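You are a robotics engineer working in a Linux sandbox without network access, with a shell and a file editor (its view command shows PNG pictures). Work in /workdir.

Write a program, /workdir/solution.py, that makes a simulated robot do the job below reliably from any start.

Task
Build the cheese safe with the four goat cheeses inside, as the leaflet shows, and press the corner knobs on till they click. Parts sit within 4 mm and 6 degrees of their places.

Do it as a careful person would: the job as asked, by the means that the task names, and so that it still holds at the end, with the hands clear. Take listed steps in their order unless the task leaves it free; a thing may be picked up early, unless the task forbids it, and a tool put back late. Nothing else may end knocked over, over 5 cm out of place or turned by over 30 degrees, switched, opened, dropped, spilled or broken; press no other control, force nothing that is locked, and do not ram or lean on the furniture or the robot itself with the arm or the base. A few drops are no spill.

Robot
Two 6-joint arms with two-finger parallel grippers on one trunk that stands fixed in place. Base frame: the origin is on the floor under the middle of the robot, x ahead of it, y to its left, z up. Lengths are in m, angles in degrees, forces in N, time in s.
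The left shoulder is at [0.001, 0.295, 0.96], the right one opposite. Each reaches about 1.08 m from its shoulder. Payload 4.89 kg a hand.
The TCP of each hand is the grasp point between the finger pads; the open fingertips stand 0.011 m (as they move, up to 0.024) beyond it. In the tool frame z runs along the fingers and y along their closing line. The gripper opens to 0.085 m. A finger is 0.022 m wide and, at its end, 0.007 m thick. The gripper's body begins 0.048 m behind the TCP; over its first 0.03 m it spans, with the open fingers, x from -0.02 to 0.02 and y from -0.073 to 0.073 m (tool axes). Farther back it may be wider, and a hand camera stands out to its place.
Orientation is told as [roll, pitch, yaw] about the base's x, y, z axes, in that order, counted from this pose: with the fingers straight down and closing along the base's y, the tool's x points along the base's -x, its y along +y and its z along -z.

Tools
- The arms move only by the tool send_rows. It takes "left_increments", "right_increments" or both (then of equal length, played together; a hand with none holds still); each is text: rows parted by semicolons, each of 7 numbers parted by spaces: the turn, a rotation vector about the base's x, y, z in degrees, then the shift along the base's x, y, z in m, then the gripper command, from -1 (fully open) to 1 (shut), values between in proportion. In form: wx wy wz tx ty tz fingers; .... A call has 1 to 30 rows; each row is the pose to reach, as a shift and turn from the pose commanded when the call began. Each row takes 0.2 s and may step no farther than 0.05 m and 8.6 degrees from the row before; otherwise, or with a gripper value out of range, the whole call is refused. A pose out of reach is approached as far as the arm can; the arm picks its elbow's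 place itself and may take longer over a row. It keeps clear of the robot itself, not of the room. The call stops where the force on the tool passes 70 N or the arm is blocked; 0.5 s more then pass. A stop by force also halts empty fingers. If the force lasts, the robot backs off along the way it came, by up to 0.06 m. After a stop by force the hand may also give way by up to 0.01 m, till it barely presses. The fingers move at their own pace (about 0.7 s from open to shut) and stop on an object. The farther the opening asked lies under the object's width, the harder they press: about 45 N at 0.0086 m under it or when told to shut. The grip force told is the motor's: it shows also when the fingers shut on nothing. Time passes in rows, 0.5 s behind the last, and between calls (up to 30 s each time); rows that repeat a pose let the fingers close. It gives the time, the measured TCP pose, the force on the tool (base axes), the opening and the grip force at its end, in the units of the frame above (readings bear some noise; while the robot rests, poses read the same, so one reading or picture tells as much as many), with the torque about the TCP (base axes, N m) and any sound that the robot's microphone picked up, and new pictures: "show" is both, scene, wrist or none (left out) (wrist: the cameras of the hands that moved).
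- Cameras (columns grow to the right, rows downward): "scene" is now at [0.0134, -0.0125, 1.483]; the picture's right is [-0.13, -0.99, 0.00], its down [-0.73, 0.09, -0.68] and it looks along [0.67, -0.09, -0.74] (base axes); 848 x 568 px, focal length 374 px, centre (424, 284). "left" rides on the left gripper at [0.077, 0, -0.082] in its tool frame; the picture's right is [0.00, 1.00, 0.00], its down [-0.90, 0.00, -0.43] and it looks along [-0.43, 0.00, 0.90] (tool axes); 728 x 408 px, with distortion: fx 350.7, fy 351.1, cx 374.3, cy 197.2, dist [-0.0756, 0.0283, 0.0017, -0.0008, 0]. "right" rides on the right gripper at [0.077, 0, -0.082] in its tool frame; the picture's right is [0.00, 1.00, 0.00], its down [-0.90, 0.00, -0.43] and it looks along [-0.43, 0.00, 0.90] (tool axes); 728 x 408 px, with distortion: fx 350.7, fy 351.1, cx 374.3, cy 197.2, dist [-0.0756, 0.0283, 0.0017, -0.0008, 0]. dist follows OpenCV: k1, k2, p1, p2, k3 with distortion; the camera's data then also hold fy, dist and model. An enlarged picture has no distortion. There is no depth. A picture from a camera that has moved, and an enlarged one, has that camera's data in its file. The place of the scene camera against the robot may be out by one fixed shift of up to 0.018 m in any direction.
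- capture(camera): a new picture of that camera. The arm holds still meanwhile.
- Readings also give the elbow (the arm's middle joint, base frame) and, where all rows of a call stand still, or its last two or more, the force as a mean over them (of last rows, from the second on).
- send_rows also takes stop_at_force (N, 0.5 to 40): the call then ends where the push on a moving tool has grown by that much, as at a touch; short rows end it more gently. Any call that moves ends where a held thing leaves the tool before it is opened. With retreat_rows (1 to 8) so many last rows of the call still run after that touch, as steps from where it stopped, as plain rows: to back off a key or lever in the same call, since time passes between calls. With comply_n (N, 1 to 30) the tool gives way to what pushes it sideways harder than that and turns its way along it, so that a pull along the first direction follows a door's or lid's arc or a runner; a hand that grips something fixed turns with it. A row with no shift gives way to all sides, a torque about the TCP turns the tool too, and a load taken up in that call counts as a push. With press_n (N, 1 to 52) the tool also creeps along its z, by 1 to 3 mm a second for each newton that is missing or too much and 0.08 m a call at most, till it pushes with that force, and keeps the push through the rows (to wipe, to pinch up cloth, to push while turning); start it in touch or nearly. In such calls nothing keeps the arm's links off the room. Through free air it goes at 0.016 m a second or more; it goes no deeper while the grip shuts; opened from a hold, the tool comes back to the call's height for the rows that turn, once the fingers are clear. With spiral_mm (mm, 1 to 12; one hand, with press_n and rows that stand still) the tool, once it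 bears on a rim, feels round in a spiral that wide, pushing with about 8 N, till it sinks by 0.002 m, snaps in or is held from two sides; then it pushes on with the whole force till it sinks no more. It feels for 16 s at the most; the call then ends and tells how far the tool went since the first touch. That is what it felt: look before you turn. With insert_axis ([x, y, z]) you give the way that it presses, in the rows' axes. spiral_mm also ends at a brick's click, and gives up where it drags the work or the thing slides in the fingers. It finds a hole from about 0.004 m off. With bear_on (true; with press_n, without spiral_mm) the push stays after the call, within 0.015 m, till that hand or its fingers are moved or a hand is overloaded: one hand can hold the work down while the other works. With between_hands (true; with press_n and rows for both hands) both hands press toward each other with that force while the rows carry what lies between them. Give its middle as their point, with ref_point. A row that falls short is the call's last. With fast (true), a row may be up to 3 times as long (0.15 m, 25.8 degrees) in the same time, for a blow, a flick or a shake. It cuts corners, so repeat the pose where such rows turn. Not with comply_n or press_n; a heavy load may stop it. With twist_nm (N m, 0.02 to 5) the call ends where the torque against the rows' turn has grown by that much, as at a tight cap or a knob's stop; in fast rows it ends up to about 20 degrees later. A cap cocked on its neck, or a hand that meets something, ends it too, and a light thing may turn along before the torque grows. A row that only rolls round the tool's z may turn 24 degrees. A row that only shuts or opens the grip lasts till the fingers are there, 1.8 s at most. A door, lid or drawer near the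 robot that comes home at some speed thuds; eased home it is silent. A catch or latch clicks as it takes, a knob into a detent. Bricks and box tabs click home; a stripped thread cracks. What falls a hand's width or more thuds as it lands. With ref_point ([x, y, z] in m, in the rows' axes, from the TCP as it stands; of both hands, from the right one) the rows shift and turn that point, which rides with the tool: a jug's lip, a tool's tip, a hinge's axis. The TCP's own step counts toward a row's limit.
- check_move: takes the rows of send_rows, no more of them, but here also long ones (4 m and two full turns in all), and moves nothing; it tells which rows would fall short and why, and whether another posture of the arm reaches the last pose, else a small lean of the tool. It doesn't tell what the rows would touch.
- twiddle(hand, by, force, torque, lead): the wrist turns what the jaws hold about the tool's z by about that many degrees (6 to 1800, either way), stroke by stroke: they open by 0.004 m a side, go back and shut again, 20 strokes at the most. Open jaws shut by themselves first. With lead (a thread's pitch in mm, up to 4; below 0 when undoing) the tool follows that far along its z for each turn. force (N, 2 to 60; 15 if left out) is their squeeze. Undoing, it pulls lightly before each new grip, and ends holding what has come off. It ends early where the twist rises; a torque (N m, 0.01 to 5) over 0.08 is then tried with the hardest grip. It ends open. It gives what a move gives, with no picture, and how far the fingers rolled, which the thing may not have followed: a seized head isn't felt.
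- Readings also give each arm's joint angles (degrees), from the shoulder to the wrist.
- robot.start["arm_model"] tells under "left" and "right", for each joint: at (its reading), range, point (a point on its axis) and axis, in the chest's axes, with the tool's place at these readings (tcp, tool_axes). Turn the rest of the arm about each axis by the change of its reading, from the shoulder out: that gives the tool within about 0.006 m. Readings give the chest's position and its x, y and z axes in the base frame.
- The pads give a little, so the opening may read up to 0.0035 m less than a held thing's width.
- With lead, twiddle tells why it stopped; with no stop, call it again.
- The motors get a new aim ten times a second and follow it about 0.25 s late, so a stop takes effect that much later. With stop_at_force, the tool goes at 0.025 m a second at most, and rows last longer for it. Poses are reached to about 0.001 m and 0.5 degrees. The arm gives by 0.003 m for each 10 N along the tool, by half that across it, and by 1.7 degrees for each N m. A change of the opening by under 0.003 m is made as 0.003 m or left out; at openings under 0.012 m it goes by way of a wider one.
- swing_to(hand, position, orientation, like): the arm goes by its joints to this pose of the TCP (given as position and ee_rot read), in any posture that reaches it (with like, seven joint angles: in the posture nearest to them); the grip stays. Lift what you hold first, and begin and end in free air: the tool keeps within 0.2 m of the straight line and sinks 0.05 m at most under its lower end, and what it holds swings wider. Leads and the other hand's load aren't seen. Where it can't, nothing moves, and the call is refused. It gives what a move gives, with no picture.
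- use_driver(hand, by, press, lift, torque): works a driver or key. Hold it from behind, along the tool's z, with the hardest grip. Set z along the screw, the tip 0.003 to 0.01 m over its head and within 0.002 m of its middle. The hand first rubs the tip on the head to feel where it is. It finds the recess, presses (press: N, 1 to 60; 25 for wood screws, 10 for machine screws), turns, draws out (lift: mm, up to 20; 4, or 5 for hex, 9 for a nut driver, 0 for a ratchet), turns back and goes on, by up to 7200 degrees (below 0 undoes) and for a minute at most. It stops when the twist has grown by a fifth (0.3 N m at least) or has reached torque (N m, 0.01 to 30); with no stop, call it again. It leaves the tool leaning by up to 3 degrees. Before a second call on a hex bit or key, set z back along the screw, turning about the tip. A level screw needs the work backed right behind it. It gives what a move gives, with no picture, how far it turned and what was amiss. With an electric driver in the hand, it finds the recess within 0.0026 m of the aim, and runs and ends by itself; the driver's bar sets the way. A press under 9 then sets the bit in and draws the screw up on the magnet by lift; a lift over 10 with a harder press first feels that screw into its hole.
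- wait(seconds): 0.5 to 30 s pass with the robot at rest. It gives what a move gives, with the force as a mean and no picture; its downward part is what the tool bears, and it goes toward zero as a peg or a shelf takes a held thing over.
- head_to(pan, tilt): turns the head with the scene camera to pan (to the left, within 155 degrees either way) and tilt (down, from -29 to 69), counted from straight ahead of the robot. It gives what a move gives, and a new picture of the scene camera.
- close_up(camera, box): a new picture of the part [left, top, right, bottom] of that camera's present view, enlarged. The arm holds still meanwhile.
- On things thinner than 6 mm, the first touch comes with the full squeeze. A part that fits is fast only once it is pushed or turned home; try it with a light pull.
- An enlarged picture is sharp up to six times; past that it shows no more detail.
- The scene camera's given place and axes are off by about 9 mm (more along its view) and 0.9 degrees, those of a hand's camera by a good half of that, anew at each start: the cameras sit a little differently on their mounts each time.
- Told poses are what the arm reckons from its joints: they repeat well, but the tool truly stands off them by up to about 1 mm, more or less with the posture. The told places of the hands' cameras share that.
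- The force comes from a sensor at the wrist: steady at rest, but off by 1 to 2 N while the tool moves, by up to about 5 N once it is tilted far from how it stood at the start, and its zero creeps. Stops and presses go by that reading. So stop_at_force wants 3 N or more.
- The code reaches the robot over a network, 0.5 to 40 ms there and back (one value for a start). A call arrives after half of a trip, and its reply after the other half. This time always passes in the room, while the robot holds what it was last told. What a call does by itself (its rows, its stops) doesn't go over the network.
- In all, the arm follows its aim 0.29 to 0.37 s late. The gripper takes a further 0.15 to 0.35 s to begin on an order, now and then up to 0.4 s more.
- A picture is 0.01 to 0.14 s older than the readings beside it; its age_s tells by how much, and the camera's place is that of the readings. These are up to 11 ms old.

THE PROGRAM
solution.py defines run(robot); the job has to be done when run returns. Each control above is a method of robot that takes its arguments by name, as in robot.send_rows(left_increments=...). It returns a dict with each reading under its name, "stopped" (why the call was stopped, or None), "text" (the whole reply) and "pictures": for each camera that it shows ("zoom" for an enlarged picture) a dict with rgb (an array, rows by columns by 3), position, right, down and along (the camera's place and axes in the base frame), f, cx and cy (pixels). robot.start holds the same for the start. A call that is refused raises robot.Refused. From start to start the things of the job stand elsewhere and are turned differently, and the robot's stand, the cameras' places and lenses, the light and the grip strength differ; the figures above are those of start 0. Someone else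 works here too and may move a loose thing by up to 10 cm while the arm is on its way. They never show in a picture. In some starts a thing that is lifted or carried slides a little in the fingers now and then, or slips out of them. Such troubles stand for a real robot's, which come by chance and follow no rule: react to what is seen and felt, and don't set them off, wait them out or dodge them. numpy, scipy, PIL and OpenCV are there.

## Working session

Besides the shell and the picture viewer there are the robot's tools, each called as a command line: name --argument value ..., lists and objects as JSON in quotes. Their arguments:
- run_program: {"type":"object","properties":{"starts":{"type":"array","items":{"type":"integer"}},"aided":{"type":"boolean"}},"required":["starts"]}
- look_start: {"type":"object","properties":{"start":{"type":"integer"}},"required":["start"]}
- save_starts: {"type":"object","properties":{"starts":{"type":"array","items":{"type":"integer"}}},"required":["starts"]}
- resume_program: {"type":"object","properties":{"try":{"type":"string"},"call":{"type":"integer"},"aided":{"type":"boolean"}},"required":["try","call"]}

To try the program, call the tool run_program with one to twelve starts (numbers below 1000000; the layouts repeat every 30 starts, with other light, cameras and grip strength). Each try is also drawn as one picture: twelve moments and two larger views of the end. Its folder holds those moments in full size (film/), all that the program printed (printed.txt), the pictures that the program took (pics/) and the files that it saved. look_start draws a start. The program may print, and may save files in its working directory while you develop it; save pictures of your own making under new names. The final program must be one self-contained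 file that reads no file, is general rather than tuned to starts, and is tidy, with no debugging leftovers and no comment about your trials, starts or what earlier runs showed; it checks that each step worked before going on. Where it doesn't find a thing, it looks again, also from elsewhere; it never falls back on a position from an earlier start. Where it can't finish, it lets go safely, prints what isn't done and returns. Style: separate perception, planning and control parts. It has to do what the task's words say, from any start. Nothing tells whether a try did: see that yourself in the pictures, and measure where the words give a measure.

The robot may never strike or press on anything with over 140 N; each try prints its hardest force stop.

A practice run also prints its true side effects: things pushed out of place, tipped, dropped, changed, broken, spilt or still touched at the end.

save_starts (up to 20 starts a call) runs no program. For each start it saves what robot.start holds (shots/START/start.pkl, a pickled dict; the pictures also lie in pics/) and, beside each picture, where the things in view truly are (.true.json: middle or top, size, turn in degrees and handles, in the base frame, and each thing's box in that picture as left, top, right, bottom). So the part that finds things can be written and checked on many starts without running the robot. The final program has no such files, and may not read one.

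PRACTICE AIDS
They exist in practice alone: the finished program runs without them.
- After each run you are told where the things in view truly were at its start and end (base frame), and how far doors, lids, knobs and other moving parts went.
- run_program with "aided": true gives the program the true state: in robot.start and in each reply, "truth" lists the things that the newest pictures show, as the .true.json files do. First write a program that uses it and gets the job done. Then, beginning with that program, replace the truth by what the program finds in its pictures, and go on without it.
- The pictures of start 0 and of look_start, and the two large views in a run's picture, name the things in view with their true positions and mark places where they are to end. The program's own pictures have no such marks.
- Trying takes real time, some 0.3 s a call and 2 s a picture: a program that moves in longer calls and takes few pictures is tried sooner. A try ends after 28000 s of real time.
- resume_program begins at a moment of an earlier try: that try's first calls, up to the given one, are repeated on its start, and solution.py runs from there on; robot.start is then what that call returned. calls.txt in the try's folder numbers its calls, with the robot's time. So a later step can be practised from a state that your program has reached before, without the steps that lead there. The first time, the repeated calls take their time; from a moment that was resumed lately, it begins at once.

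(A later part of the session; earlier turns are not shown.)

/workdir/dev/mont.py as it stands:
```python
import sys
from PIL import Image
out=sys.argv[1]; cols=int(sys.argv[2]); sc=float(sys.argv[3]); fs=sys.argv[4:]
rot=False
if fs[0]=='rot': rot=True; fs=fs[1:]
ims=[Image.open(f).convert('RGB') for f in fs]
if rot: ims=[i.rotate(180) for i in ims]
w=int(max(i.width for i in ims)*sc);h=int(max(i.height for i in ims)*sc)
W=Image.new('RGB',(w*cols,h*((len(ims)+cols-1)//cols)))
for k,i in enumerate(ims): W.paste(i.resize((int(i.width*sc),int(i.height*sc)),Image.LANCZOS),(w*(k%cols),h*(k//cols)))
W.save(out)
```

```bash
cd /workdir; cat dev/lib.py dev/tools.py dev/p1.py dev/t9.py dev/t11.py; cat dev/rig.py dev/e5.py; cat solution.py | head -80
```

```text
import glob as _g
exec(''.join(open(f).read() for f in sorted(_g.glob('/workdir/src/*.py'))+['/workdir/dev/tools.py']))
import json
NAMES={'rack':'drying rack','cheese':'goat cheese','post':'grooved post','gauze panel':'gauze panel','front panel':'front panel','roof':'safe roof','knob':'corner knob','floor':'cheese safe floor'}
def tpose(t): return shift([*t['centre'][:2],0.742])@turn(t['yaw']*Z)
LAYOUT={RACK:[(-.3,.105,0)],CHEESE:[(u,-.105,0) for u in(.15,.23,.31,.39)],POST:[(u,v,0) for u in(.145,.2) for v in(-.035,.025)],PANEL:[(u,-.061,90) for u in(-.418,-.362,-.306)],FRONT:[(-.25,-.061,90)],ROOF:[(.34,.05,0)],KNOB:[(u,v,0) for u in(-.14,-.195) for v in(-.107,-.047)]}
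def true_world(F):
    w=World(Area(F,(-.55,.55),(-.146,.184)),F)
    for k,L in LAYOUT.items():
        for u,v,a in L:
            p=F@shift([u,v,0])@turn(a*Z); w.loose.append(Part(k,p))
            if k.stand: w.stands.append(Part(k,p))
    return w
import pickle,glob,sys,time,os
from PIL import Image
np.set_printoptions(precision=4,suppress=True,linewidth=200)
def loadpic(p): return pickle.load(open(p,'rb'))
def overlay(view,bodies,name=None,scale=2,others=(),crop=None):
    im=cv2.resize(view.rgb.astype(np.uint8),None,fx=scale,fy=scale,interpolation=cv2.INTER_CUBIC)
    for sh,T in bodies:
        e=EdgeSamples(view,sh,T,others,0.001,count=600)
        if not len(e.points): continue
        m,t=e.match(np.zeros(len(e.points)),max(1,0.0004/e.pixel))
        for o,mm,tt in zip(e.origins,m,t):
            c=(0,255,0) if tt>0.12 and abs(mm)<max(1,0.0004/e.pixel) else (255,0,255)
            cv2.circle(im,tuple(np.round(((o+0.5)*scale-0.5)*16).astype(int)),12,c,-1,cv2.LINE_AA,4)
    if crop: im=im[crop[1]*scale:crop[3]*scale,crop[0]*scale:crop[2]*scale]
    if name: Image.fromarray(im).save(name)
    return im
def sheet(ims,cols,name):
    h=max(i.shape[0] for i in ims);w=max(i.shape[1] for i in ims);rows=(len(ims)+cols-1)//cols
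    W=np.zeros((h*rows,w*cols,3),np.uint8)
    for k,i in enumerate(ims): W[h*(k//cols):h*(k//cols)+i.shape[0],w*(k%cols):w*(k%cols)+i.shape[1]]=i
    Image.fromarray(W).save(name)
def backproject(view,px,z):
    xy=(np.array(px,float)-view.middle)/view.focal
    if view.distortion is not None:
        xy=cv2.undistortPoints(xy.reshape(-1,1,2),np.eye(3),np.array(view.distortion)).reshape(xy.shape)
    d=np.concatenate([xy,np.ones(xy.shape[:-1]+(1,))],-1)@view.pose[:3,:3].T
    o=view.pose[:3,3]
    return o+d*((z-o[2])/d[...,2:])
def rectify(view,T,xr,yr,res):
    xs=np.arange(*xr,res);ys=np.arange(*yr,res)[::-1]
    P=np.dstack([*np.meshgrid(xs,ys),np.zeros((len(ys),len(xs)))])
    return cv2.remap(view.rgb,view.project(apply(T,P)).astype(np.float32),None,cv2.INTER_CUBIC).clip(0,255).astype(np.uint8)
def escore(sh,T,views,others=(),wmm=0.25):
    tot=[]
    for v in views:
        e=EdgeSamples(v,sh,T,others,0.001,count=600)
        if len(e.points)<5: continue
        m,t=e.match(np.zeros(len(e.points)),max(0.6,wmm*1e-3/e.pixel)); tot.append(t.mean())
    return np.mean(tot)
def tune(fn,par,items,spread,steps=(0.0006,0.0003,0.00015),keys=None,others=()):
    """items: list of (pose, views)"""
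    par=dict(par); items=[list(i) for i in items]
    for st in steps:
        for rep in range(2):
            sh=fn(**par)
            for it in items: it[0]=fit_shape(sh,it[0],it[1],spread,others,reaches=(0.002,0.001)).pose
            for k in keys or par:
                c=[par[k]+d*st for d in(-2,-1,0,1,2)]
                sc=[]
                for x in c:
                    try: s=fn(**{**par,k:x}); sc.append(np.mean([escore(s,T,V,others,max(0.2,st*700)) for T,V in items]))
                    except Exception as ex: sc.append(0)
                par[k]=c[int(np.argmax(sc))]
    return {k:round(float(v),5) for k,v in par.items()},[i[0] for i in items]
NOTES=[]
def note(*a): NOTES.append(a)
exec(open('dev/lib.py').read())
for s in map(int,sys.argv[1:]):
    st=loadpic(f'shots/{s}/start.pkl'); F=[tpose(t) for t in json.load(open(f'shots/{s}/pics/000_scene.true.json'))['things'] if 'floor' in t['name']][0]
    w=true_world(F); K=Kinematics(st,'right'); P=Planner(K,w); here=raised(F,0.25)@leaning(90,0); tot=0
    print('start',s,F[:3,3])
    for kind in LEAFLET_STEPS:
        while w.free_slots(kind):
            t0=time.time(); NOTES.clear(); j=P.choose(kind,here)
            if j is None: print('  NO JOB',kind.name,NOTES[:3]); break
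            jn=[n for n in NOTES if n[0]=='job']; r2=NOTES[-1]
            g=j.part.pose@j.grip; pre=backed_off(g,stand_off(kind))
            r=P.route(here,pre,hand(kind.hold.opening).skin,P.obstacles()); r1=NOTES[-1] if r else None
            pl=F@j.seat@j.grip
            print('  %-6s %.1fs'%(kind.name[:6],time.time()-t0),(inverse(F)@j.part.pose)[:2,3],'n%d slot %d turn %d spin %d lean %d cost %.0f'%(len(jn),*jn[-1][2:]),'yaw %.0f->%.0f'%(K.solve(g)[1],K.solve(pl)[1]),'spare %.3f %.3f'%(K.solve(g)[0],K.solve(raised(pl,entry_height(kind)))[0]),r1 and r1[1:],r2[1:])
            tot+=(r1[1] if r1 else 0)+r2[1]
            w.loose.remove(j.part); w.built.append((kind,j.slot)); here=backed_off(pl,stand_off(kind))
    print('rows',tot)
exec(''.join(open(f).read() for f in ['src/00_head.py','src/10_geom.py','src/20_kit.py','src/30_view.py','src/35_find.py','dev/tools.py']))
import json
def wview(p,M=np.eye(4)):
    p=loadpic(p)
    T=p['tool'] if 'tool' in p else frame(Rotation.from_euler('xyz',p['rot'],degrees=True).as_matrix(),p['tcp'])@DOWN
    return View(p,M,[(fingers(round(p.get('width',0.085),3)),T)])
NAMES={'rack':'drying rack','cheese':'goat cheese','post':'grooved post','gauze panel':'gauze panel','front panel':'front panel','roof':'safe roof','knob':'corner knob','floor':'cheese safe floor'}
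def truths(s):
    out=[]
    for n in('s0','s1','s2','knob'):
        for t in loadpic(f'runs/006_start{s}/{n}.pkl')['truth']:
            if not any(t['name']==k['name'] and np.linalg.norm(np.subtract(t['centre'],k['centre']))<0.004 for k in out): out.append(t)
    return out
def tpose(t): return shift([*t['centre'][:2],0.742])@turn(t['yaw']*Z)
def setup(s):
    tr=truths(s); F=tpose([t for t in tr if 'floor' in t['name']][0])
    vs=[wview(f'runs/006_start{s}/{n}.pkl') for n in('s0','s1','s2')]
    def posed(v): return F@shift(v[:3])@turn(v[3:6])
    def mounted(v): return shift(v[6:9])@turn(v[9:])
    def sample(v,r):
        for w in vs: w.mount=mounted(v)
        return [EdgeSamples(w,FLOOR.shape,posed(v),(),r) for w in vs]
    v,q,l=adjust(sample,lambda v,g:g.predicted(posed(v),g.view.told@mounted(v)),(.0007,.0007,.0005,.2,.2,.3,.006,.006,.006,.7,.7,.7),(0.02,0.012,0.005,0.002,0.001))
    for w in vs: w.mount=mounted(v)
    return tr,F,vs,mounted(v),q
if __name__=='__main__':
  for s in range(101,107):
    tr,F,vs,M,q=setup(s); print(s,'mount',M[:3,3]*1000,q)
    for kind in LEAFLET_STEPS:
        t0=time.time(); c=spot(kind,vs,Area(F,(-.47,.47),(-.17,.2)),12)
        T=[tpose(t) for t in tr if t['name']==NAMES[kind.name]]
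        print('  %-12s %.1fs'%(kind.name,time.time()-t0),' '.join(('[%.2f %.0f]'%(sc,1000*min(distance(p,t) for t in T)) if min(distance(p,t) for t in T)<0.012 else '%.2f'%sc) for sc,p in c))
exec(open('dev/t9.py').read().split("if __name__")[0])
pics=[(s,loadpic(f'shots/{s}/start.pkl')['pictures']['scene'],json.load(open(f'shots/{s}/pics/000_scene.true.json'))['things']) for s in range(30)]
pics+=[(s,loadpic(f'runs/006_start{s}/scene.pkl'),truths(s)) for s in range(101,107)]
for s,p,tr in pics:
    v=View(p); t0=time.time(); f=find_floor(v); T=[tpose(t) for t in tr if 'floor' in t['name']]
    if f is None: print(s,'none',len(T)); continue
    b=find_board([v],f)
    print(s,'%.1fs'%(time.time()-t0),((f[:3,3]-T[0][:3,3])*1000).round(0) if T else None,round(yaw_of(b.pose),1),NOTES[-1],np.round(b.ys,3))

for s in range(101,107):
    tr,F,vs,M,q=setup(s); b=find_board(vs,F@turn(1*Z)); print(s,NOTES[-1],np.round(b.ys,3))
    others=[(FLOOR.body,F)]
    for kind in (FRONT,PANEL,ROOF,RACK,CHEESE,POST,KNOB):
        T=[tpose(t) for t in tr if t['name']==NAMES[kind.name]]
        if kind is KNOB: T=[F@shift([u,v,0]) for u in(-.14,-.195) for v in(-.107,-.047)]
        if kind is FRONT: T=[T[0]@shift([0,0.005,0])]
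        t0=time.time(); NOTES.clear(); P=find(kind,len(kind.slots),vs,Area(b.pose,b.xs,(b.ys[0]-0.02,b.ys[1]+0.02)),others)
        others+=[(k,p) for p in P for k in (kind.body,kind.stand) if k]
        out=[]
        for p,n in zip(P,NOTES):
            t=min(T,key=lambda t:distance(p,t)); out.append('[%.2f %.2f %.0fmm %.0f°]'%(n[2],n[3],1000*distance(p,t),yaw_of(inverse(t)@p)))
        print('  %-6s %.1fs'%(kind.name[:6],time.time()-t0),*out)
import pickle,time
from PIL import Image
np.set_printoptions(precision=4,suppress=True,linewidth=200)
DOWN=turn([0,180,0])
def gcmd(w): return float(np.clip(1-2*w/0.085,-1,1))
def tip(w): return 0.011+np.sqrt(0.0575**2-(w/2-0.0055)**2)-0.044
class Rig:
    def __init__(s,robot,h='right',w=0.085):
        s.r=robot; s.h=h; s.last=robot.start; s.w=w; s.cmd=s.pose()
    def pose(s): return frame(Rotation.from_euler('xyz',s.last[s.h+'_ee_rot'],degrees=True).as_matrix(),s.last[s.h+'_position'])@DOWN
    def go(s,*Ts,w=None,step=0.045,rstep=8.4,hold=0,tag='',**kw):
        if w is not None: s.w=w
        rows=[];A=s.cmd
        for B in Ts or [s.cmd]:
            r,d=difference(A,B); n=int(max(1,np.ceil(np.linalg.norm(d)/step),np.ceil(np.linalg.norm(r)/rstep)))
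            rows+=[displaced(A,r*(i+1)/n,d*(i+1)/n) for i in range(n)]; A=B
        rows+=[A]*hold
        while rows:
            ch,rows=rows[:30],rows[30:]
            txt=';'.join(' '.join('%.5f'%x for x in [*np.concatenate(difference(s.cmd,T)),gcmd(s.w)]) for T in ch)
            t0=time.time();ts=s.last['t']; s.last=L=s.r.send_rows(**{s.h+'_increments':txt},**kw); s.cmd=ch[-1]
            r,d=difference(s.cmd,s.pose()); h=s.h
            ex=[l for l in L['text'].split('\n') if not l.startswith(('left_','right_','chest','head','t:','right joints','left joints'))]
            print('%s %.0f/%.1f e'%(tag,time.time()-t0,L['t']-ts),(d*1000).round(1),r.round(1),'F',L[h+'_ft_force'],'M',L[h+'_moment'],'w',L[h+'_gripper_width'],L[h+'_gripper_force'],'el',L[h+'_joint angles'][3],L['stopped'] or '',ex or '')
            if L['stopped'] or 'press_n' in kw or np.linalg.norm(d)>0.005: s.cmd=s.pose(); break
        return s.last
    def save(s,name,pic,r):
        pic=dict(pic); pic['tool']=s.pose(); pic['truth']=r.get('truth'); pic['width']=s.last['right_gripper_width']
        pickle.dump(pic,open(name+'.pkl','wb')); Image.fromarray(pic['rgb']).save(name+'.png'); return pic
    def cap(s,name,cam='right'):
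        r=s.r.capture(camera=cam); return s.save(name,r['pictures'][cam],r)
    def zoom(s,name,box,cam='right'):
        r=s.r.close_up(camera=cam,box=[int(b) for b in box]); return s.save(name,r['pictures']['zoom'],r)
    def zoomat(s,name,P,w=122,cam='right'):
        if cam=='scene': v=View(s.scene)
        else:
            v=View(s.r.start['pictures']['right'] if 'right' in s.r.start.get('pictures',{}) else CAM0); v.told=s.pose()@frame(np.array([[0,-.9033,-.429],[1,0,0],[0,-.429,.9033]]),[0.0775,0.0069,-0.0865])
        c=v.project(np.array([P]))[0];W,H=v.size;h=w*H/W
        l=np.clip(c[0]-w/2,0,W-w);t=np.clip(c[1]-h/2,0,H-h)
        return s.zoom(name,[l,t,l+w,t+h],cam)
CAM0=dict(rgb=np.zeros((408,728,3)),right=X,down=Y,along=Z,position=Z,f=350.7,cx=374.3,cy=197.2,dist=[-0.0756, 0.0283, 0.0017, -0.0008, 0])
F=shift([0.8273,-0.2665,0.7425])@turn([0,0,-44.87])
def G(u,v,z,yaw,tilt=0):
    "tool pose; yaw in the base frame"
    return shift(apply(F,[u,v,z]))@turn([0,0,yaw+0.13])@turn([0,-tilt,0])@DOWN
def up(T,h): return shift([0,0,h])@T
def truth(r,name):
    for t in r.get('truth') or []:
        if name in t['name']: print('    T',t['name'],apply(inverse(shift([0.829,-0.267,0.742])@turn([0,0,-45])),t['centre']),t['yaw'],t['tilt'],t['size'])
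def run(robot):
    l=Rig(robot,'left'); l.go(shift([0.45,0.35,1.1])@DOWN)
    g=Rig(robot); r=robot.capture(camera='scene'); g.scene=r['pictures']['scene']; print(list(r.keys()))
    g.zoomat('grip',g.pose()[:3,3]+[-0.02,0,0.06],200,'scene')
    # rack
    A=G(-0.3,0.1058,0.069,45); B=G(0,0,0.069+0.0305,45)
    g.go(G(-0.1,-0.05,0.25,45),up(A,0.16),up(A,0.06),w=0.04,tag='to rack'); g.cap('rack_pre')
    g.go(A,step=0.02); g.go(w=0,tag='grip'); g.go(up(A,0.06),up(B,0.03),up(B,0.008)); g.cap('rack_held')
    g.go(up(B,-0.004),stop_at_force=4,tag='down'); print((g.pose()[:3,3]-B[:3,3])*1000)
    g.go(w=0.04,tag='open'); g.go(up(B,0.12),w=0.07); truth(g.cap('rack_done'),'rack')
    # cheeses
    for i,(u,yaw,tilt,pu,pv) in enumerate([(0.15,45,0,-1,1),(0.23,45,0,1,-1),(0.31,0,15,1,1),(0.39,0,27,-1,-1)]):
        z=0.004+tip(0.05)*np.cos(np.radians(tilt))+0.011*np.sin(np.radians(tilt))
        back=np.array([-1,0,0])*np.tan(np.radians(tilt))*(z-0.012)
        A=shift(back)@G(u+0.0005,-0.1045,z,yaw,tilt); B=shift(back)@G(pu*0.033,pv*0.033,z+0.0415,yaw,tilt)
        g.go(G(0.02,-0.15,0.17,yaw,tilt),shift([-0.03,-0.03,0.07])@A,up(A,0.045),w=0.07,tag='to cheese'); g.cap('ch%d_pre'%i)
        if i==3: g.zoomat('roofknob',apply(F,[0.34,0.05,0.02]),130); g.zoomat('chside',apply(F,[0.39,-0.105,0.011]),220)
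        g.go(A,step=0.02)
        for w in [[0.053,0.050,0.047],[0.048],[0.046],[0.0]][i]: g.go(w=w,tag='grip %.3f'%w)
        g.go(up(A,0.05),G(0.05,-0.13,0.14,yaw,tilt),up(B,0.06),up(B,0.008),tag='carry'); g.cap('ch%d_held'%i)
        g.go(up(B,-0.004),stop_at_force=3,tag='down'); print((g.pose()[:3,3]-B[:3,3])*1000)
        g.go(w=0.06,tag='open'); g.go(up(B,0.10))
    truth(g.cap('ch_done'),'cheese')
    # posts
    for i,(u,v,yaw,tilt,dy,pu,pv) in enumerate([(0.145,0.0256,45,0,-90,-1,1),(0.145,-0.0349,45,0,-180,1,1),(0.2005,-0.0347,-45,12,0,-1,-1),(0.2005,0.0258,-45,15,90,1,-1)]):
        back=np.tan(np.radians(tilt))*0.008
        A=G(u,v,0.131,yaw,tilt)@shift([back,0,0]); B=G(pu*0.075,pv*0.075,0.131+0.014,yaw+dy,tilt)@shift([back,0,0])
        g.go(G(0.05,0,0.215,yaw,tilt),up(A,0.055),w=0.036,tag='to post'); g.cap('post%d_pre'%i)
        g.go(A,step=0.02); g.go(w=0,tag='grip'); g.go(up(A,0.03),step=0.015,tag='lift')
        if i==0: g.zoomat('tenon',apply(F,[u,v,0.04]),140,'scene')
        mid=G(0.105,v,0.131+0.075,yaw,tilt) if i<2 else G(0.14,-0.01,0.131+0.075,yaw,tilt)
        if i==1: g.go(mid,G(0.105,0.02,0.2,yaw+dy/2,tilt),up(B,0.04),up(B,0.022),tag='carry')
        elif i==3: g.go(mid,G(0.13,-0.06,0.2,yaw+dy,tilt),up(B,0.04),up(B,0.022),tag='carry')
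        else: g.go(mid,G(0.07,pv*0.03,0.131+0.085,yaw+dy/2,tilt),G(pu*0.075,pv*0.075,0.131+0.085,yaw+dy,tilt),up(B,0.022),tag='carry')
        g.cap('post%d_held'%i); g.zoomat('post%d_heldz'%i,apply(F,[pu*0.075,pv*0.075,0.045]),160)
        g.go(up(B,-0.003),stop_at_force=8,tag='insert'); print((g.pose()[:3,3]-B[:3,3])*1000)
        g.go(w=0.036,tag='open'); g.go(up(B,0.06)); truth(g.cap('post%d_done'%i),'post')
"""Builds the cheese safe of the leaflet with the right arm.

The program has four parts: geometry (the shapes of the kit and of the hand), perception (finding
and measuring things in pictures), planning (grasps and collision-free paths) and control (moving
the arm and carrying out the leaflet's steps). Lengths are in metres, angles in degrees, forces in
newtons; a pose is a 4 x 4 matrix in the base frame unless its name says otherwise.
"""

import functools
import itertools
from dataclasses import dataclass, field

import cv2
import numpy as np
from scipy import ndimage
from scipy.spatial import ConvexHull
from scipy.spatial.transform import Rotation

# ======================================================================================
# Geometry
# ======================================================================================

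X, Y, Z = np.eye(3)


def unit(vector):
    return vector / np.maximum(np.linalg.norm(vector, axis=-1, keepdims=True), 1e-12)


def frame(rotation, position):
    result = np.eye(4)
    result[:3, :3] = rotation
    result[:3, 3] = position
    return result


def shift(vector):
    return frame(np.eye(3), vector)


def turn(rotation_vector):
    return frame(Rotation.from_rotvec(rotation_vector, degrees=True).as_matrix(), (0, 0, 0))


def inverse(pose):
    return frame(pose[:3, :3].T, -pose[:3, :3].T @ pose[:3, 3])


def apply(pose, points):
    return np.asarray(points) @ pose[:3, :3].T + pose[:3, 3]


def difference(start, end):
    """The turn and the shift, both about the base's axes, that lead from one pose to another."""
    rotation = Rotation.from_matrix(end[:3, :3] @ start[:3, :3].T)
    return rotation.as_rotvec(degrees=True), end[:3, 3] - start[:3, 3]


def displaced(pose, rotation_vector, vector):
    return frame(turn(rotation_vector)[:3, :3] @ pose[:3, :3], pose[:3, 3] + vector)


def yaw_of(pose):
    return np.degrees(np.arctan2(pose[1, 0], pose[0, 0]))


def angle_between(first, second):
    return np.degrees(np.arccos(np.clip(unit(first) @ unit(second), -1, 1)))


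class Solid:
    """The convex hull of some points."""

    def __init__(self, points):
        hull = ConvexHull(points)
        self.corners = hull.points[hull.vertices]
        self.planes = np.unique(hull.equations.round(7), axis=0)
        self.centre = self.corners.mean(axis=0)
        self.radius = np.linalg.norm(self.corners - self.centre, axis=1).max()
        normals = hull.equations[:, :3]
```

```bash
cd /workdir; ls runs/007_start0 runs/007_start0/pics | head -80; cat runs/007_start0/calls.txt | cut -c1-220 | head -60; cat runs/007_start0/printed.txt | cut -c1-400 | head -80
```

```text
runs/007_start0:
calls.txt
ch0_held.pkl
ch0_held.png
ch0_pre.pkl
ch0_pre.png
ch1_held.pkl
ch1_held.png
ch1_pre.pkl
ch1_pre.png
ch2_held.pkl
ch2_held.png
ch2_pre.pkl
ch2_pre.png
ch3_held.pkl
ch3_held.png
ch3_pre.pkl
ch3_pre.png
ch_done.pkl
ch_done.png
chside.pkl
chside.png
film
film.png
grip.pkl
grip.png
pics
post0_done.pkl
post0_done.png
post0_held.pkl
post0_held.png
post0_heldz.pkl
post0_heldz.png
post0_pre.pkl
post0_pre.png
post1_done.pkl
post1_done.png
post1_held.pkl
post1_held.png
post1_heldz.pkl
post1_heldz.png
post1_pre.pkl
post1_pre.png
post2_done.pkl
post2_done.png
post2_held.pkl
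post2_held.png
post2_heldz.pkl
post2_heldz.png
post2_pre.pkl
post2_pre.png
post3_done.pkl
post3_done.png
post3_held.pkl
post3_held.png
post3_heldz.pkl
post3_heldz.png
post3_pre.pkl
post3_pre.png
printed.txt
rack_done.pkl
rack_done.png
rack_held.pkl
rack_held.png
rack_pre.pkl
rack_pre.png
roofknob.pkl
roofknob.png
solution.py
tenon.pkl
tenon.png

runs/007_start0/pics:
000_left.json
000_left.png
000_right.json
000_right.png
000_scene.json
000_scene.png
002_scene.json
1 2.3 s send_rows
2 2.3 s capture
3 2.4 s close_up
4 6.9 s send_rows
5 6.9 s capture
6 8.6 s send_rows
7 10.1 s send_rows
8 12.9 s send_rows
9 13.0 s capture
10 14.5 s send_rows
11 15.8 s send_rows
12 17.1 s send_rows
13 17.1 s capture
14 19.9 s send_rows
15 19.9 s capture
16 21.4 s send_rows
17 22.7 s send_rows
18 24.3 s send_rows
19 25.9 s send_rows
20 29.0 s send_rows
21 29.0 s capture
22 30.5 s send_rows
23 31.8 s send_rows
24 33.1 s send_rows
25 36.2 s send_rows
26 36.2 s capture
27 37.7 s send_rows
28 39.0 s send_rows
29 42.1 s send_rows
30 42.1 s capture
31 43.6 s send_rows
32 44.9 s send_rows
33 46.2 s send_rows
34 49.9 s send_rows
35 49.9 s capture
36 51.3 s send_rows
37 52.8 s send_rows
38 56.3 s send_rows
39 56.3 s capture
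40 57.8 s send_rows
41 59.1 s send_rows
42 60.4 s send_rows
43 64.3 s send_rows
44 64.3 s capture
45 64.5 s close_up
46 64.7 s close_up
47 66.1 s send_rows
48 68.3 s send_rows
49 72.0 s send_rows
50 72.0 s capture
51 73.5 s send_rows
52 75.0 s send_rows
53 76.3 s send_rows
54 76.3 s capture
55 79.2 s send_rows
56 79.2 s capture
57 80.6 s send_rows
58 82.1 s send_rows
59 83.4 s send_rows
60 83.5 s close_up
 5/2.3 e [-0.2 -0.3 -0.3] [-0.2 -0.   0.1] F [-0.1, 0.4, -0.1] M [-0.04, -0.02, -0.02] w 0.0851 0.0 el 110.0  
['stopped', 'text', 'taken', 'truth', 'pictures']
to rack 11/6.9 e [-0.   0.2  0.5] [0.1 0.1 0.1] F [0.4, 0.5, 0.3] M [-0.07, 0.04, 0.02] w 0.04 0.0 el 68.8  
 4/1.7 e [ 0.2  0.3 -0.1] [0.1 0.1 0.1] F [-0.1, 0.2, 0.1] M [0.0, -0.02, 0.0] w 0.04 0.1 el 71.5  
grip 7/1.5 e [ 0.2  0.3 -0.1] [ 0.  -0.   0.1] F [0.0, 0.0, 0.3] M [-0.01, -0.03, 0.0] w 0.0155 45.2 el 71.5  
 12/2.8 e [-0.4 -0.2  0.1] [0.1 0.1 0.1] F [0.6, 0.5, -0.5] M [-0.08, 0.08, 0.0] w 0.0155 44.9 el 66.4  
down 6/1.6 e [-0.1 -0.1  3.5] [ 0.  -0.   0.1] F [0.1, 0.4, 0.5] M [-0.08, -0.06, -0.01] w 0.0155 44.6 el 66.8 stopped in row 1 (right hand): the force on the tool changed by as much as was asked; the commanded pose now lies on the row's line, as far along as the tool got ["stopped in row 1 (right hand): the force on the tool changed by as much as was asked; the commanded pose now lies on the row'
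[-0.1 -0.1 -0.5]
open 6/1.3 e [0. 0. 0.] [0. 0. 0.] F [0.0, 0.2, 0.1] M [-0.01, -0.02, 0.0] w 0.04 0.1 el 66.8  
 4/1.3 e [-0.3  0.  -0.1] [0.  0.  0.1] F [0.4, 0.6, -0.6] M [-0.1, 0.05, -0.02] w 0.0699 0.1 el 58.4  
    T drying rack [-0.0014 -0.0014  0.064 ] -45.0 0 [0.124, 0.124, 0.069]
to cheese 8/2.8 e [-0.   0.   0.2] [-0.   0.1  0.1] F [0.7, 0.5, 0.0] M [-0.08, 0.1, -0.01] w 0.0699 0.0 el 63.1  
 4/1.5 e [0.1 0.1 0.5] [ 0.  -0.   0.1] F [0.2, 0.2, -0.1] M [-0.03, 0.01, 0.01] w 0.0699 0.0 el 64.5  
grip 0.053 2/1.3 e [0.1 0.1 0.3] [ 0.  -0.   0.1] F [-0.2, 0.4, 0.4] M [-0.05, -0.03, 0.01] w 0.0533 0.0 el 64.5  
grip 0.050 4/1.6 e [0.1 0.1 0.3] [ 0.  -0.   0.1] F [0.1, 0.2, 0.4] M [-0.03, 0.0, 0.0] w 0.05 0.1 el 64.5  
grip 0.047 7/1.6 e [0.1 0.1 0.5] [ 0.  -0.   0.1] F [0.0, 0.3, 0.7] M [-0.04, -0.02, 0.0] w 0.0496 7.6 el 64.4  
carry 13/3.1 e [0.3 0.2 0.5] [0.1 0.1 0.1] F [0.4, 0.2, -0.3] M [-0.04, 0.05, 0.01] w 0.0496 7.8 el 65.0  
down 7/1.5 e [0.3 0.2 3.7] [ 0.  -0.   0.1] F [0.0, 0.6, 0.7] M [-0.07, -0.02, 0.02] w 0.0496 7.9 el 65.4 stopped in row 1 (right hand): the force on the tool changed by as much as was asked; the commanded pose now lies on the row's line, as far along as the tool got ["stopped in row 1 (right hand): the force on the tool changed by as much as was asked; the commanded pose now lies on the row's lin
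[ 0.3059  0.2311 -0.2925]
open 6/1.3 e [0.  0.  0.1] [0. 0. 0.] F [0.3, 0.4, 0.3] M [-0.07, 0.03, 0.02] w 0.0599 0.0 el 65.4  
 5/1.3 e [-0.1  0.1  0.2] [ 0.1 -0.1  0.1] F [0.2, 0.5, 0.2] M [-0.07, 0.01, -0.02] w 0.0599 0.0 el 60.0  
to cheese 8/3.1 e [-0.6 -0.  -0.2] [-0.   0.1  0.1] F [0.8, 0.3, 0.0] M [-0.05, 0.09, 0.0] w 0.0699 0.1 el 44.5  
 3/1.5 e [-0.3  0.1 -0.4] [ 0.  -0.   0.1] F [0.6, 0.6, 0.7] M [-0.08, 0.07, 0.0] w 0.0699 0.0 el 46.1  
grip 0.048 7/1.3 e [-0.2 -0.  -0.4] [ 0.1 -0.1  0.1] F [1.0, 0.4, 1.1] M [-0.07, 0.1, 0.01] w 0.0496 5.5 el 46.2  
carry 13/3.1 e [-0.2  0.6  0. ] [0.1 0.1 0.1] F [-0.1, 0.5, -0.4] M [-0.06, -0.01, 0.01] w 0.0496 5.3 el 69.8  
down 7/1.5 e [-0.4  0.5  2.9] [ 0.1 -0.1  0.1] F [0.4, 0.5, 0.4] M [-0.05, 0.06, 0.01] w 0.0496 4.9 el 70.1 stopped in row 1 (right hand): the force on the tool changed by as much as was asked; the commanded pose now lies on the row's line, as far along as the tool got ["stopped in row 1 (right hand): the force on the tool changed by as much as was asked; the commanded pose now lies on the row's l
[-0.4059  0.4689 -1.0925]
open 6/1.3 e [0. 0. 0.] [0. 0. 0.] F [0.6, 0.6, 0.1] M [-0.09, 0.09, 0.01] w 0.0599 0.1 el 70.1  
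 3/1.3 e [ 0.1 -0.4  0.3] [ 0.1 -0.1  0.1] F [-0.1, 0.5, 0.3] M [-0.07, -0.01, -0.02] w 0.0599 0.0 el 64.8  
to cheese 10/3.7 e [ 0.3 -0.1  0.1] [ 0.1  0.2 -0.2] F [0.4, 0.7, -0.8] M [-0.08, 0.03, 0.0] w 0.0699 0.0 el 45.2  
 4/1.4 e [ 0.1 -0.5 -0.1] [ 0.1  0.1 -0.2] F [-0.1, 0.8, -0.2] M [-0.11, -0.02, 0.01] w 0.0699 0.1 el 46.2  
grip 0.046 6/1.5 e [ 0.1 -0.5 -0.1] [ 0.1  0.  -0.2] F [-0.2, 0.8, 0.0] M [-0.07, -0.05, 0.01] w 0.0496 11.2 el 46.2  
carry 14/3.5 e [ 0.  -0.2  0.3] [ 0.1  0.1 -0.2] F [0.1, 0.6, -0.5] M [-0.1, 0.01, 0.01] w 0.0496 11.4 el 72.7  
down 7/1.5 e [ 0.2 -0.4  2.8] [ 0.1  0.  -0.2] F [-0.2, 1.3, 0.9] M [-0.17, -0.11, -0.02] w 0.0496 11.0 el 73.0 stopped in row 1 (right hand): the force on the tool changed by as much as was asked; the commanded pose now lies on the row's line, as far along as the tool got ["stopped in row 1 (right hand): the force on the tool changed by as much as was asked; the commanded pose now lies on the row
[ 0.2095 -0.4059 -1.2208]
open 5/1.3 e [-0.1  0.   0. ] [0. 0. 0.] F [-0.1, 1.3, 0.0] M [-0.18, -0.02, -0.03] w 0.0607 0.0 el 73.0  
 3/1.3 e [-0.3 -0.1 -0.3] [ 0.1  0.  -0.2] F [0.0, 0.7, -0.8] M [-0.09, -0.03, -0.02] w 0.0607 0.0 el 69.1  
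to cheese 9/3.9 e [-0.1  0.1  0.4] [-0.1  0.2 -0.1] F [-0.5, 0.5, -0.6] M [-0.06, -0.13, -0.01] w 0.0707 0.0 el 37.0  
 3/1.8 e [-0.1  0.3  0.5] [-0.1  0.1 -0.1] F [-0.3, 0.9, -0.1] M [-0.1, -0.06, -0.01] w 0.0707 0.0 el 37.3  
grip 0.000 9/2.2 e [-0.2  0.4  0.5] [-0.2  0.1 -0.1] F [-0.2, 1.0, -0.3] M [-0.13, -0.04, -0.03] w 0.0492 43.8 el 37.3  
carry 12/3.7 e [ 0.2 -0.2  0. ] [-0.1  0.1 -0.1] F [-0.8, 0.6, -1.0] M [-0.07, -0.13, -0.01] w 0.0492 43.7 el 101.1  
down 6/1.5 e [-0.1 -0.1  3.9] [-0.2  0.1 -0.1] F [-0.3, 0.9, 1.2] M [-0.16, -0.08, -0.03] w 0.0492 43.7 el 101.2 stopped in row 1 (right hand): the force on the tool changed by as much as was asked; the commanded pose now lies on the row's line, as far along as the tool got ["stopped in row 1 (right hand): the force on the tool changed by as much as was asked; the commanded pose now lies on the ro
[-0.087  -0.0941 -0.0875]
open 7/1.5 e [ 0.  -0.1  0. ] [0. 0. 0.] F [-0.8, 1.1, 0.3] M [-0.12, -0.09, -0.03] w 0.0603 0.1 el 101.2  
 3/1.3 e [-0.3  0.  -0.1] [-0.2  0.1 -0.1] F [-0.6, 0.8, -0.8] M [-0.09, -0.12, -0.04] w 0.0603 0.0 el 98.7  
    T cheese safe floor [ 0.    -0.     0.015] -45.0 0 [0.19, 0.19, 0.03]
    T goat cheese [-0.0339  0.0325  0.052 ] -45.0 0 [0.05, 0.05, 0.022]
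    T goat cheese [ 0.0311 -0.0339  0.052 ] -45.0 0 [0.05, 0.05, 0.022]
    T goat cheese [0.0325 0.0311 0.052 ] -45.0 0 [0.05, 0.05, 0.022]
    T goat cheese [-0.0332 -0.0346  0.052 ] -45.0 0 [0.05, 0.05, 0.022]
to post 8/2.9 e [-0.4  0.4  0.5] [ 0.  -0.   0.1] F [0.4, 0.3, 0.3] M [-0.05, 0.05, 0.0] w 0.0363 0.0 el 16.8  
 4/1.4 e [-0.3  0.1  0.3] [ 0.  -0.   0.1] F [0.3, 0.8, 0.4] M [-0.11, 0.02, -0.01] w 0.0363 0.1 el 26.3  
grip 7/1.5 e [-0.2  0.1  0.3] [-0.1 -0.1  0.1] F [0.2, 0.3, 0.7] M [-0.1, -0.03, -0.01] w 0.02 44.7 el 26.4  
lift 7/1.3 e [-0.3  0.1 -0.1] [ 0.  -0.   0.1] F [0.3, 0.0, -0.2] M [0.01, 0.04, -0.02] w 0.02 44.5 el 22.0  
carry 18/4.2 e [-0.1 -0.1 -0.2] [ 0.3 -0.1  0.3] F [0.4, 0.2, -0.2] M [-0.04, 0.05, 0.0] w 0.02 44.8 el 55.4  
insert 10/2.0 e [0.6 0.2 0.7] [ 0.3 -0.4  0.3] F [1.3, 0.4, 0.9] M [0.01, -0.12, 0.0] w 0.02 44.0 el 57.4  
[ 0.6407  0.2343 -2.3   ]
open 5/1.3 e [-0.1 -0.1  0.1] [0.1 0.  0.3] F [0.1, 0.5, 0.0] M [-0.08, 0.02, 0.0] w 0.0359 0.2 el 57.1  
 3/1.1 e [-0.3 -0.1  0.2] [ 0.1 -0.1  0.3] F [0.1, 0.8, 0.0] M [-0.11, 0.02, -0.02] w 0.0359 0.0 el 51.9  
    T grooved post [ 0.145  -0.0361  0.078 ] -45.0 0 [0.02, 0.02, 0.157]
    T grooved post [ 0.1994 -0.0354  0.078 ] -45.0 0 [0.02, 0.02, 0.157]
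    T grooved post [-0.075  0.075  0.089] -135.0 0 [0.02, 0.02, 0.157]
    T grooved post [0.2001 0.0247 0.078 ] -45.0 0 [0.02, 0.02, 0.157]
to post 8/3.7 e [-0.3 -0.1 -0.1] [ 0.3  0.3 -0.1] F [0.1, 0.6, -0.6] M [-0.1, 0.01, -0.01] w 0.0359 0.1 el 40.9  
 4/1.5 e [ 0.2  0.  -0.3] [-0.   0.1 -0.1] F [0.4, 0.2, 0.1] M [-0.02, 0.06, 0.0] w 0.0359 0.0 el 46.0  
grip 7/1.5 e [ 0.2  0.  -0.3] [-0.   0.1 -0. ] F [0.7, 0.5, 0.1] M [-0.07, 0.07, 0.0] w 0.02 44.6 el 46.1  
lift 6/1.3 e [-0.   0.   0.2] [ 0.1  0.1 -0.1] F [0.3, 0.3, -1.2] M [-0.03, 0.04, -0.01] w 0.02 44.6 el 43.6  
carry 25/5.7 e [-0.3  0.8  0.5] [-0.3 -0.   0.3] F [0.0, 0.2, 0.4] M [-0.03, 0.0, 0.0] w 0.02 45.3 el 23.5  
insert 9/1.7 e [-0.5  0.6 19. ] [-0.2 -0.1  0.4] F [-0.6, 0.6, 1.1] M [-0.07, -0.01, 0.01] w 0.02 45.1 el 24.8 stopped in row 1 (right hand): the force on the tool changed by as much as was asked; the commanded pose now lies on the row's line, as far along as the tool got ["stopped in row 1 (right hand): the force on the tool changed by as much as was asked; the commanded pose now lies on the row'
[-0.4657  0.5593 16.    ]
open 7/1.3 e [ 0.   0.  -0.1] [-0.1  0.1 -0.5] F [0.1, 0.4, 0.0] M [-0.05, 0.02, 0.0] w 0.0359 0.1 el 24.8  
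 5/0.9 e [ 0.  -0.7 -0.8] [-0.3 -0.1 -0.1] F [-0.2, 0.2, -0.2] M [-0.02, -0.02, -0.01] w 0.0359 0.1 el 15.7  
    T grooved post [0.075 0.157 0.018] 135.0 106 [0.02, 0.02, 0.157]
    T grooved post [ 0.1994 -0.0354  0.078 ] -45.0 0 [0.02, 0.02, 0.157]
    T grooved post [-0.075  0.075  0.089] -135.0 0 [0.02, 0.02, 0.157]
    T grooved post [0.2001 0.0247 0.078 ] -45.0 0 [0.02, 0.02, 0.157]
to post 8/3.9 e [ 0.7 -0.3 -0.7] [ 0.1  0.1 -0.3] F [0.2, 0.9, 0.5] M [-0.11, 0.06, -0.02] w 0.0359 0.0 el 41.7  
 3/1.5 e [ 0.6 -0.3 -0.4] [ 0.   0.  -0.4] F [-0.4, 0.8, 0.9] M [-0.08, -0.03, 0.0] w 0.0359 0.1 el 46.2  
grip 6/1.3 e [ 0.6 -0.3 -0.4] [ 0.   0.  -0.4] F [0.0, 0.8, 1.3] M [-0.07, 0.03, 0.0] w 0.02 44.2 el 46.2  
lift 7/1.3 e [ 0.7 -0.6 -0.3] [ 0.   0.  -0.4] F [0.2, 0.8, -0.1] M [-0.1, 0.03, -0.02] w 0.02 44.4 el 44.0  
```

View /workdir/start0/pics/000_scene.png

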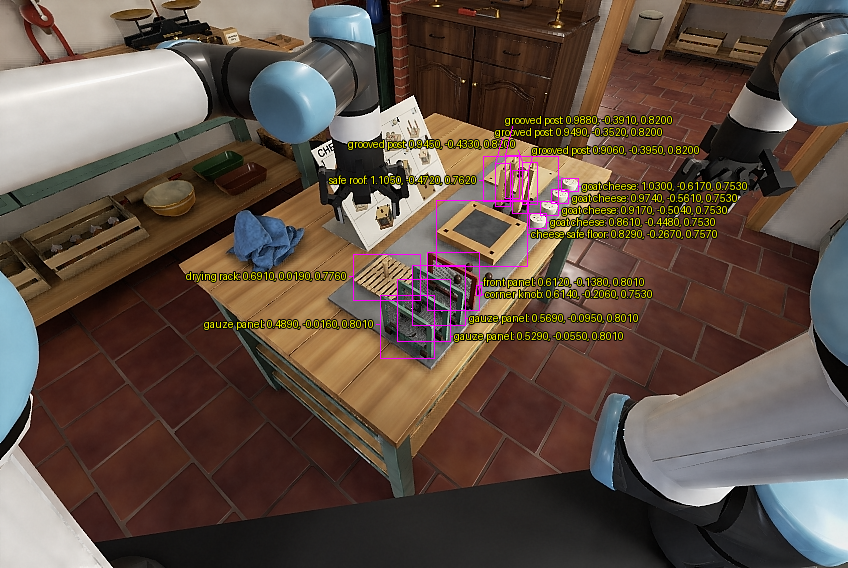

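```bash
cd /workdir; tail -n +81 runs/007_start0/printed.txt | cut -c1-200; python dev/mont.py view/m.png 2 1 runs/007_start0/rack_pre.png runs/007_start0/rack_held.png runs/007_start0/ch0_pre.png runs/007_start0/ch0_held.png runs/007_start0/post0_pre.png runs/007_start0/post0_held.png runs/007_start0/post0_heldz.png runs/007_start0/post3_done.png; python - <<'E'
import pickle
s=pickle.load(open('shots/0/start.pkl','rb'))
print({k:(v if k not in('pictures','arm_model','text') else '...') for k,v in s.items()})
print(s['arm_model']['right'])
print({k:v for k,v in s['pictures']['right'].items() if k!='rgb'})
E
```

```text
carry 14/2.7 e [ 0.3 -0.3  0.3] [-0.1 -0.1 -0.4] F [-0.5, 1.0, -0.1] M [-0.14, -0.06, -0.01] w 0.02 45.1 el 92.2  
insert 10/2.0 e [ 0.8 -0.1  0.4] [-0.  -0.4 -0.4] F [1.9, 0.6, 0.9] M [-0.03, -0.23, 0.01] w 0.02 45.1 el 93.9  
[ 0.8445 -0.1328 -2.6465]
open 5/1.3 e [ 0.5 -0.1 -0.8] [ 0.1  0.1 -0.3] F [-0.2, 0.7, -0.2] M [-0.1, -0.03, 0.0] w 0.0359 0.0 el 93.5  
 3/1.1 e [ 0.5 -0.2 -0.8] [ 0.1  0.  -0.3] F [-0.2, 0.4, -0.5] M [-0.05, -0.04, -0.01] w 0.0359 0.0 el 89.7  
    T grooved post [0.075 0.157 0.018] 135.0 106 [0.02, 0.02, 0.157]
    T grooved post [-0.0757 -0.0757  0.089 ] -45.0 0 [0.02, 0.02, 0.157]
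    T grooved post [-0.075  0.075  0.089] -135.0 0 [0.02, 0.02, 0.157]
    T grooved post [0.2001 0.0247 0.078 ] -45.0 0 [0.02, 0.02, 0.157]
to post 6/2.5 e [-0.  -0.4 -0.5] [ 0.1  0.1 -0.5] F [0.4, 1.1, -0.3] M [-0.15, 0.03, -0.02] w 0.0363 0.0 el 24.4  
 4/1.5 e [ 0.4 -0.4 -0.1] [ 0.   0.  -0.5] F [-0.4, 0.8, 0.8] M [-0.08, -0.03, 0.0] w 0.0359 0.1 el 30.8  
grip 6/1.3 e [ 0.4 -0.4 -0. ] [ 0.   0.  -0.5] F [-0.3, 0.6, 1.3] M [-0.09, -0.01, 0.0] w 0.02 44.8 el 30.7  
lift 8/1.3 e [ 0.4 -0.5 -0.5] [ 0.   0.  -0.5] F [0.3, 0.6, -0.8] M [-0.09, 0.02, -0.03] w 0.02 44.5 el 27.9  
carry 18/3.9 e [ 0.  -0.2  0.1] [ 0.1 -0.  -0.3] F [-0.3, -0.2, -1.0] M [0.07, -0.06, 0.01] w 0.02 44.6 el 78.5  
insert 11/2.0 e [ 1.3 -0.4 -0. ] [ 0.1 -0.3 -0.4] F [2.0, 0.6, 0.4] M [-0.02, -0.2, 0.0] w 0.02 44.6 el 80.0  
[ 1.3201 -0.3668 -3.0452]
open 5/1.3 e [ 0.3 -0.3 -0.1] [ 0.2  0.2 -0.4] F [0.4, 0.5, -0.6] M [-0.05, 0.03, 0.02] w 0.0359 0.0 el 79.7  
 3/1.1 e [ 0.6 -0.1 -0.4] [ 0.1  0.1 -0.4] F [-0.3, 0.6, -1.1] M [-0.05, -0.07, -0.02] w 0.0359 0.0 el 75.8  
    T grooved post [0.075 0.157 0.018] 135.0 106 [0.02, 0.02, 0.157]
    T grooved post [-0.0757 -0.0757  0.089 ] -45.0 0 [0.02, 0.02, 0.157]
    T grooved post [-0.075  0.075  0.089] -135.0 0 [0.02, 0.02, 0.157]
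    T grooved post [ 0.0742 -0.0757  0.089 ] 45.0 0 [0.02, 0.02, 0.157]
{'stopped': None, 'text': '...', 't': 0.0, 'left_position': [0.5592, 0.0373, 1.0574], 'left_ee_rot': [0.1, 0.0, 0.1], 'left_ft_force': [0.0, 0.0, 0.0], 'left_moment': [0.0, 0.0, 0.0], 'left_gripper_width': 0.0851, 'left_gripper_force': 0.2, 'left_joint angles': [25.2, 17.6, 0.0, 82.0, 99.5, 90.1, 25.3], 'left_elbow': [0.173, 0.359, 1.3651], 'right_position': [0.4678, -0.5221, 1.0824], 'right_ee_rot': [0.0, 0.0, 0.0], 'right_ft_force': [0.0, 0.0, 0.0], 'right_moment': [0.0, 0.0, 0.0], 'right_gripper_width': 0.0851, 'right_gripper_force': 0.1, 'right_joint angles': [-32.6, -12.3, 0.0, 109.8, 97.5, 90.0, -32.6], 'right_elbow': [-0.0118, -0.365, 1.375], 'chest position': [0.0, -0.0, 0.9601], 'chest axes': [[1.0, 0.0, 0.0], [0.0, 1.0, 0.0], [0.0, 0.0, 1.0]], 'head pan, tilt': [-7.2, 47.4], 'pictures': '...', 'arm_model': '...'}
{'at': [-32.64, -12.3, 0.0, 109.77, 97.51, 89.99, -32.63], 'range': [[-170.0, 170.0], [-95.0, 112.0], [0.0, 0.0], [2.0, 164.0], [-66.0, 273.0], [-170.0, 170.0], [-175.0, 175.0]], 'point': [[0.06, -0.42, 0.0], [0.1344, -0.3038, 0.0], [0.1344, -0.3038, 0.0], [-0.0125, -0.3653, 0.4152], [0.3148, -0.5749, 0.3643], [0.3833, -0.468, 0.3643], [0.4676, -0.5219, 0.2644]], 'axis': [[0.0, 0.0, 1.0], [0.5393, 0.8421, 0.0], [0.0, 0.0, 0.0], [0.5393, 0.8421, 0.0], [-0.5393, -0.8421, 0.0], [-0.8421, 0.5393, -0.0008], [0.0007, -0.0003, -1.0]], 'slides': [False, False, False, False, False, False, False], 'tcp': [0.4677, -0.522, 0.1223], 'tool_axes': [[-1.0, 0.0001, -0.0007], [0.0001, 1.0, -0.0003], [0.0007, -0.0003, -1.0]]}
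{'position': array([ 0.3896, -0.5218,  1.1637]), 'right': array([ 1.2e-03,  1.0e+00, -3.0e-04]), 'down': array([ 0.9031, -0.001 ,  0.4295]), 'along': array([ 4.295e-01, -8.000e-04, -9.031e-01]), 'f': 350.7, 'cx': 374.3, 'cy': 197.2, 'fy': 351.1, 'dist': array([-0.0756,  0.0283,  0.0017, -0.0008,  0.    ]), 'model': 'radial', 'age_s': 0.094}
```

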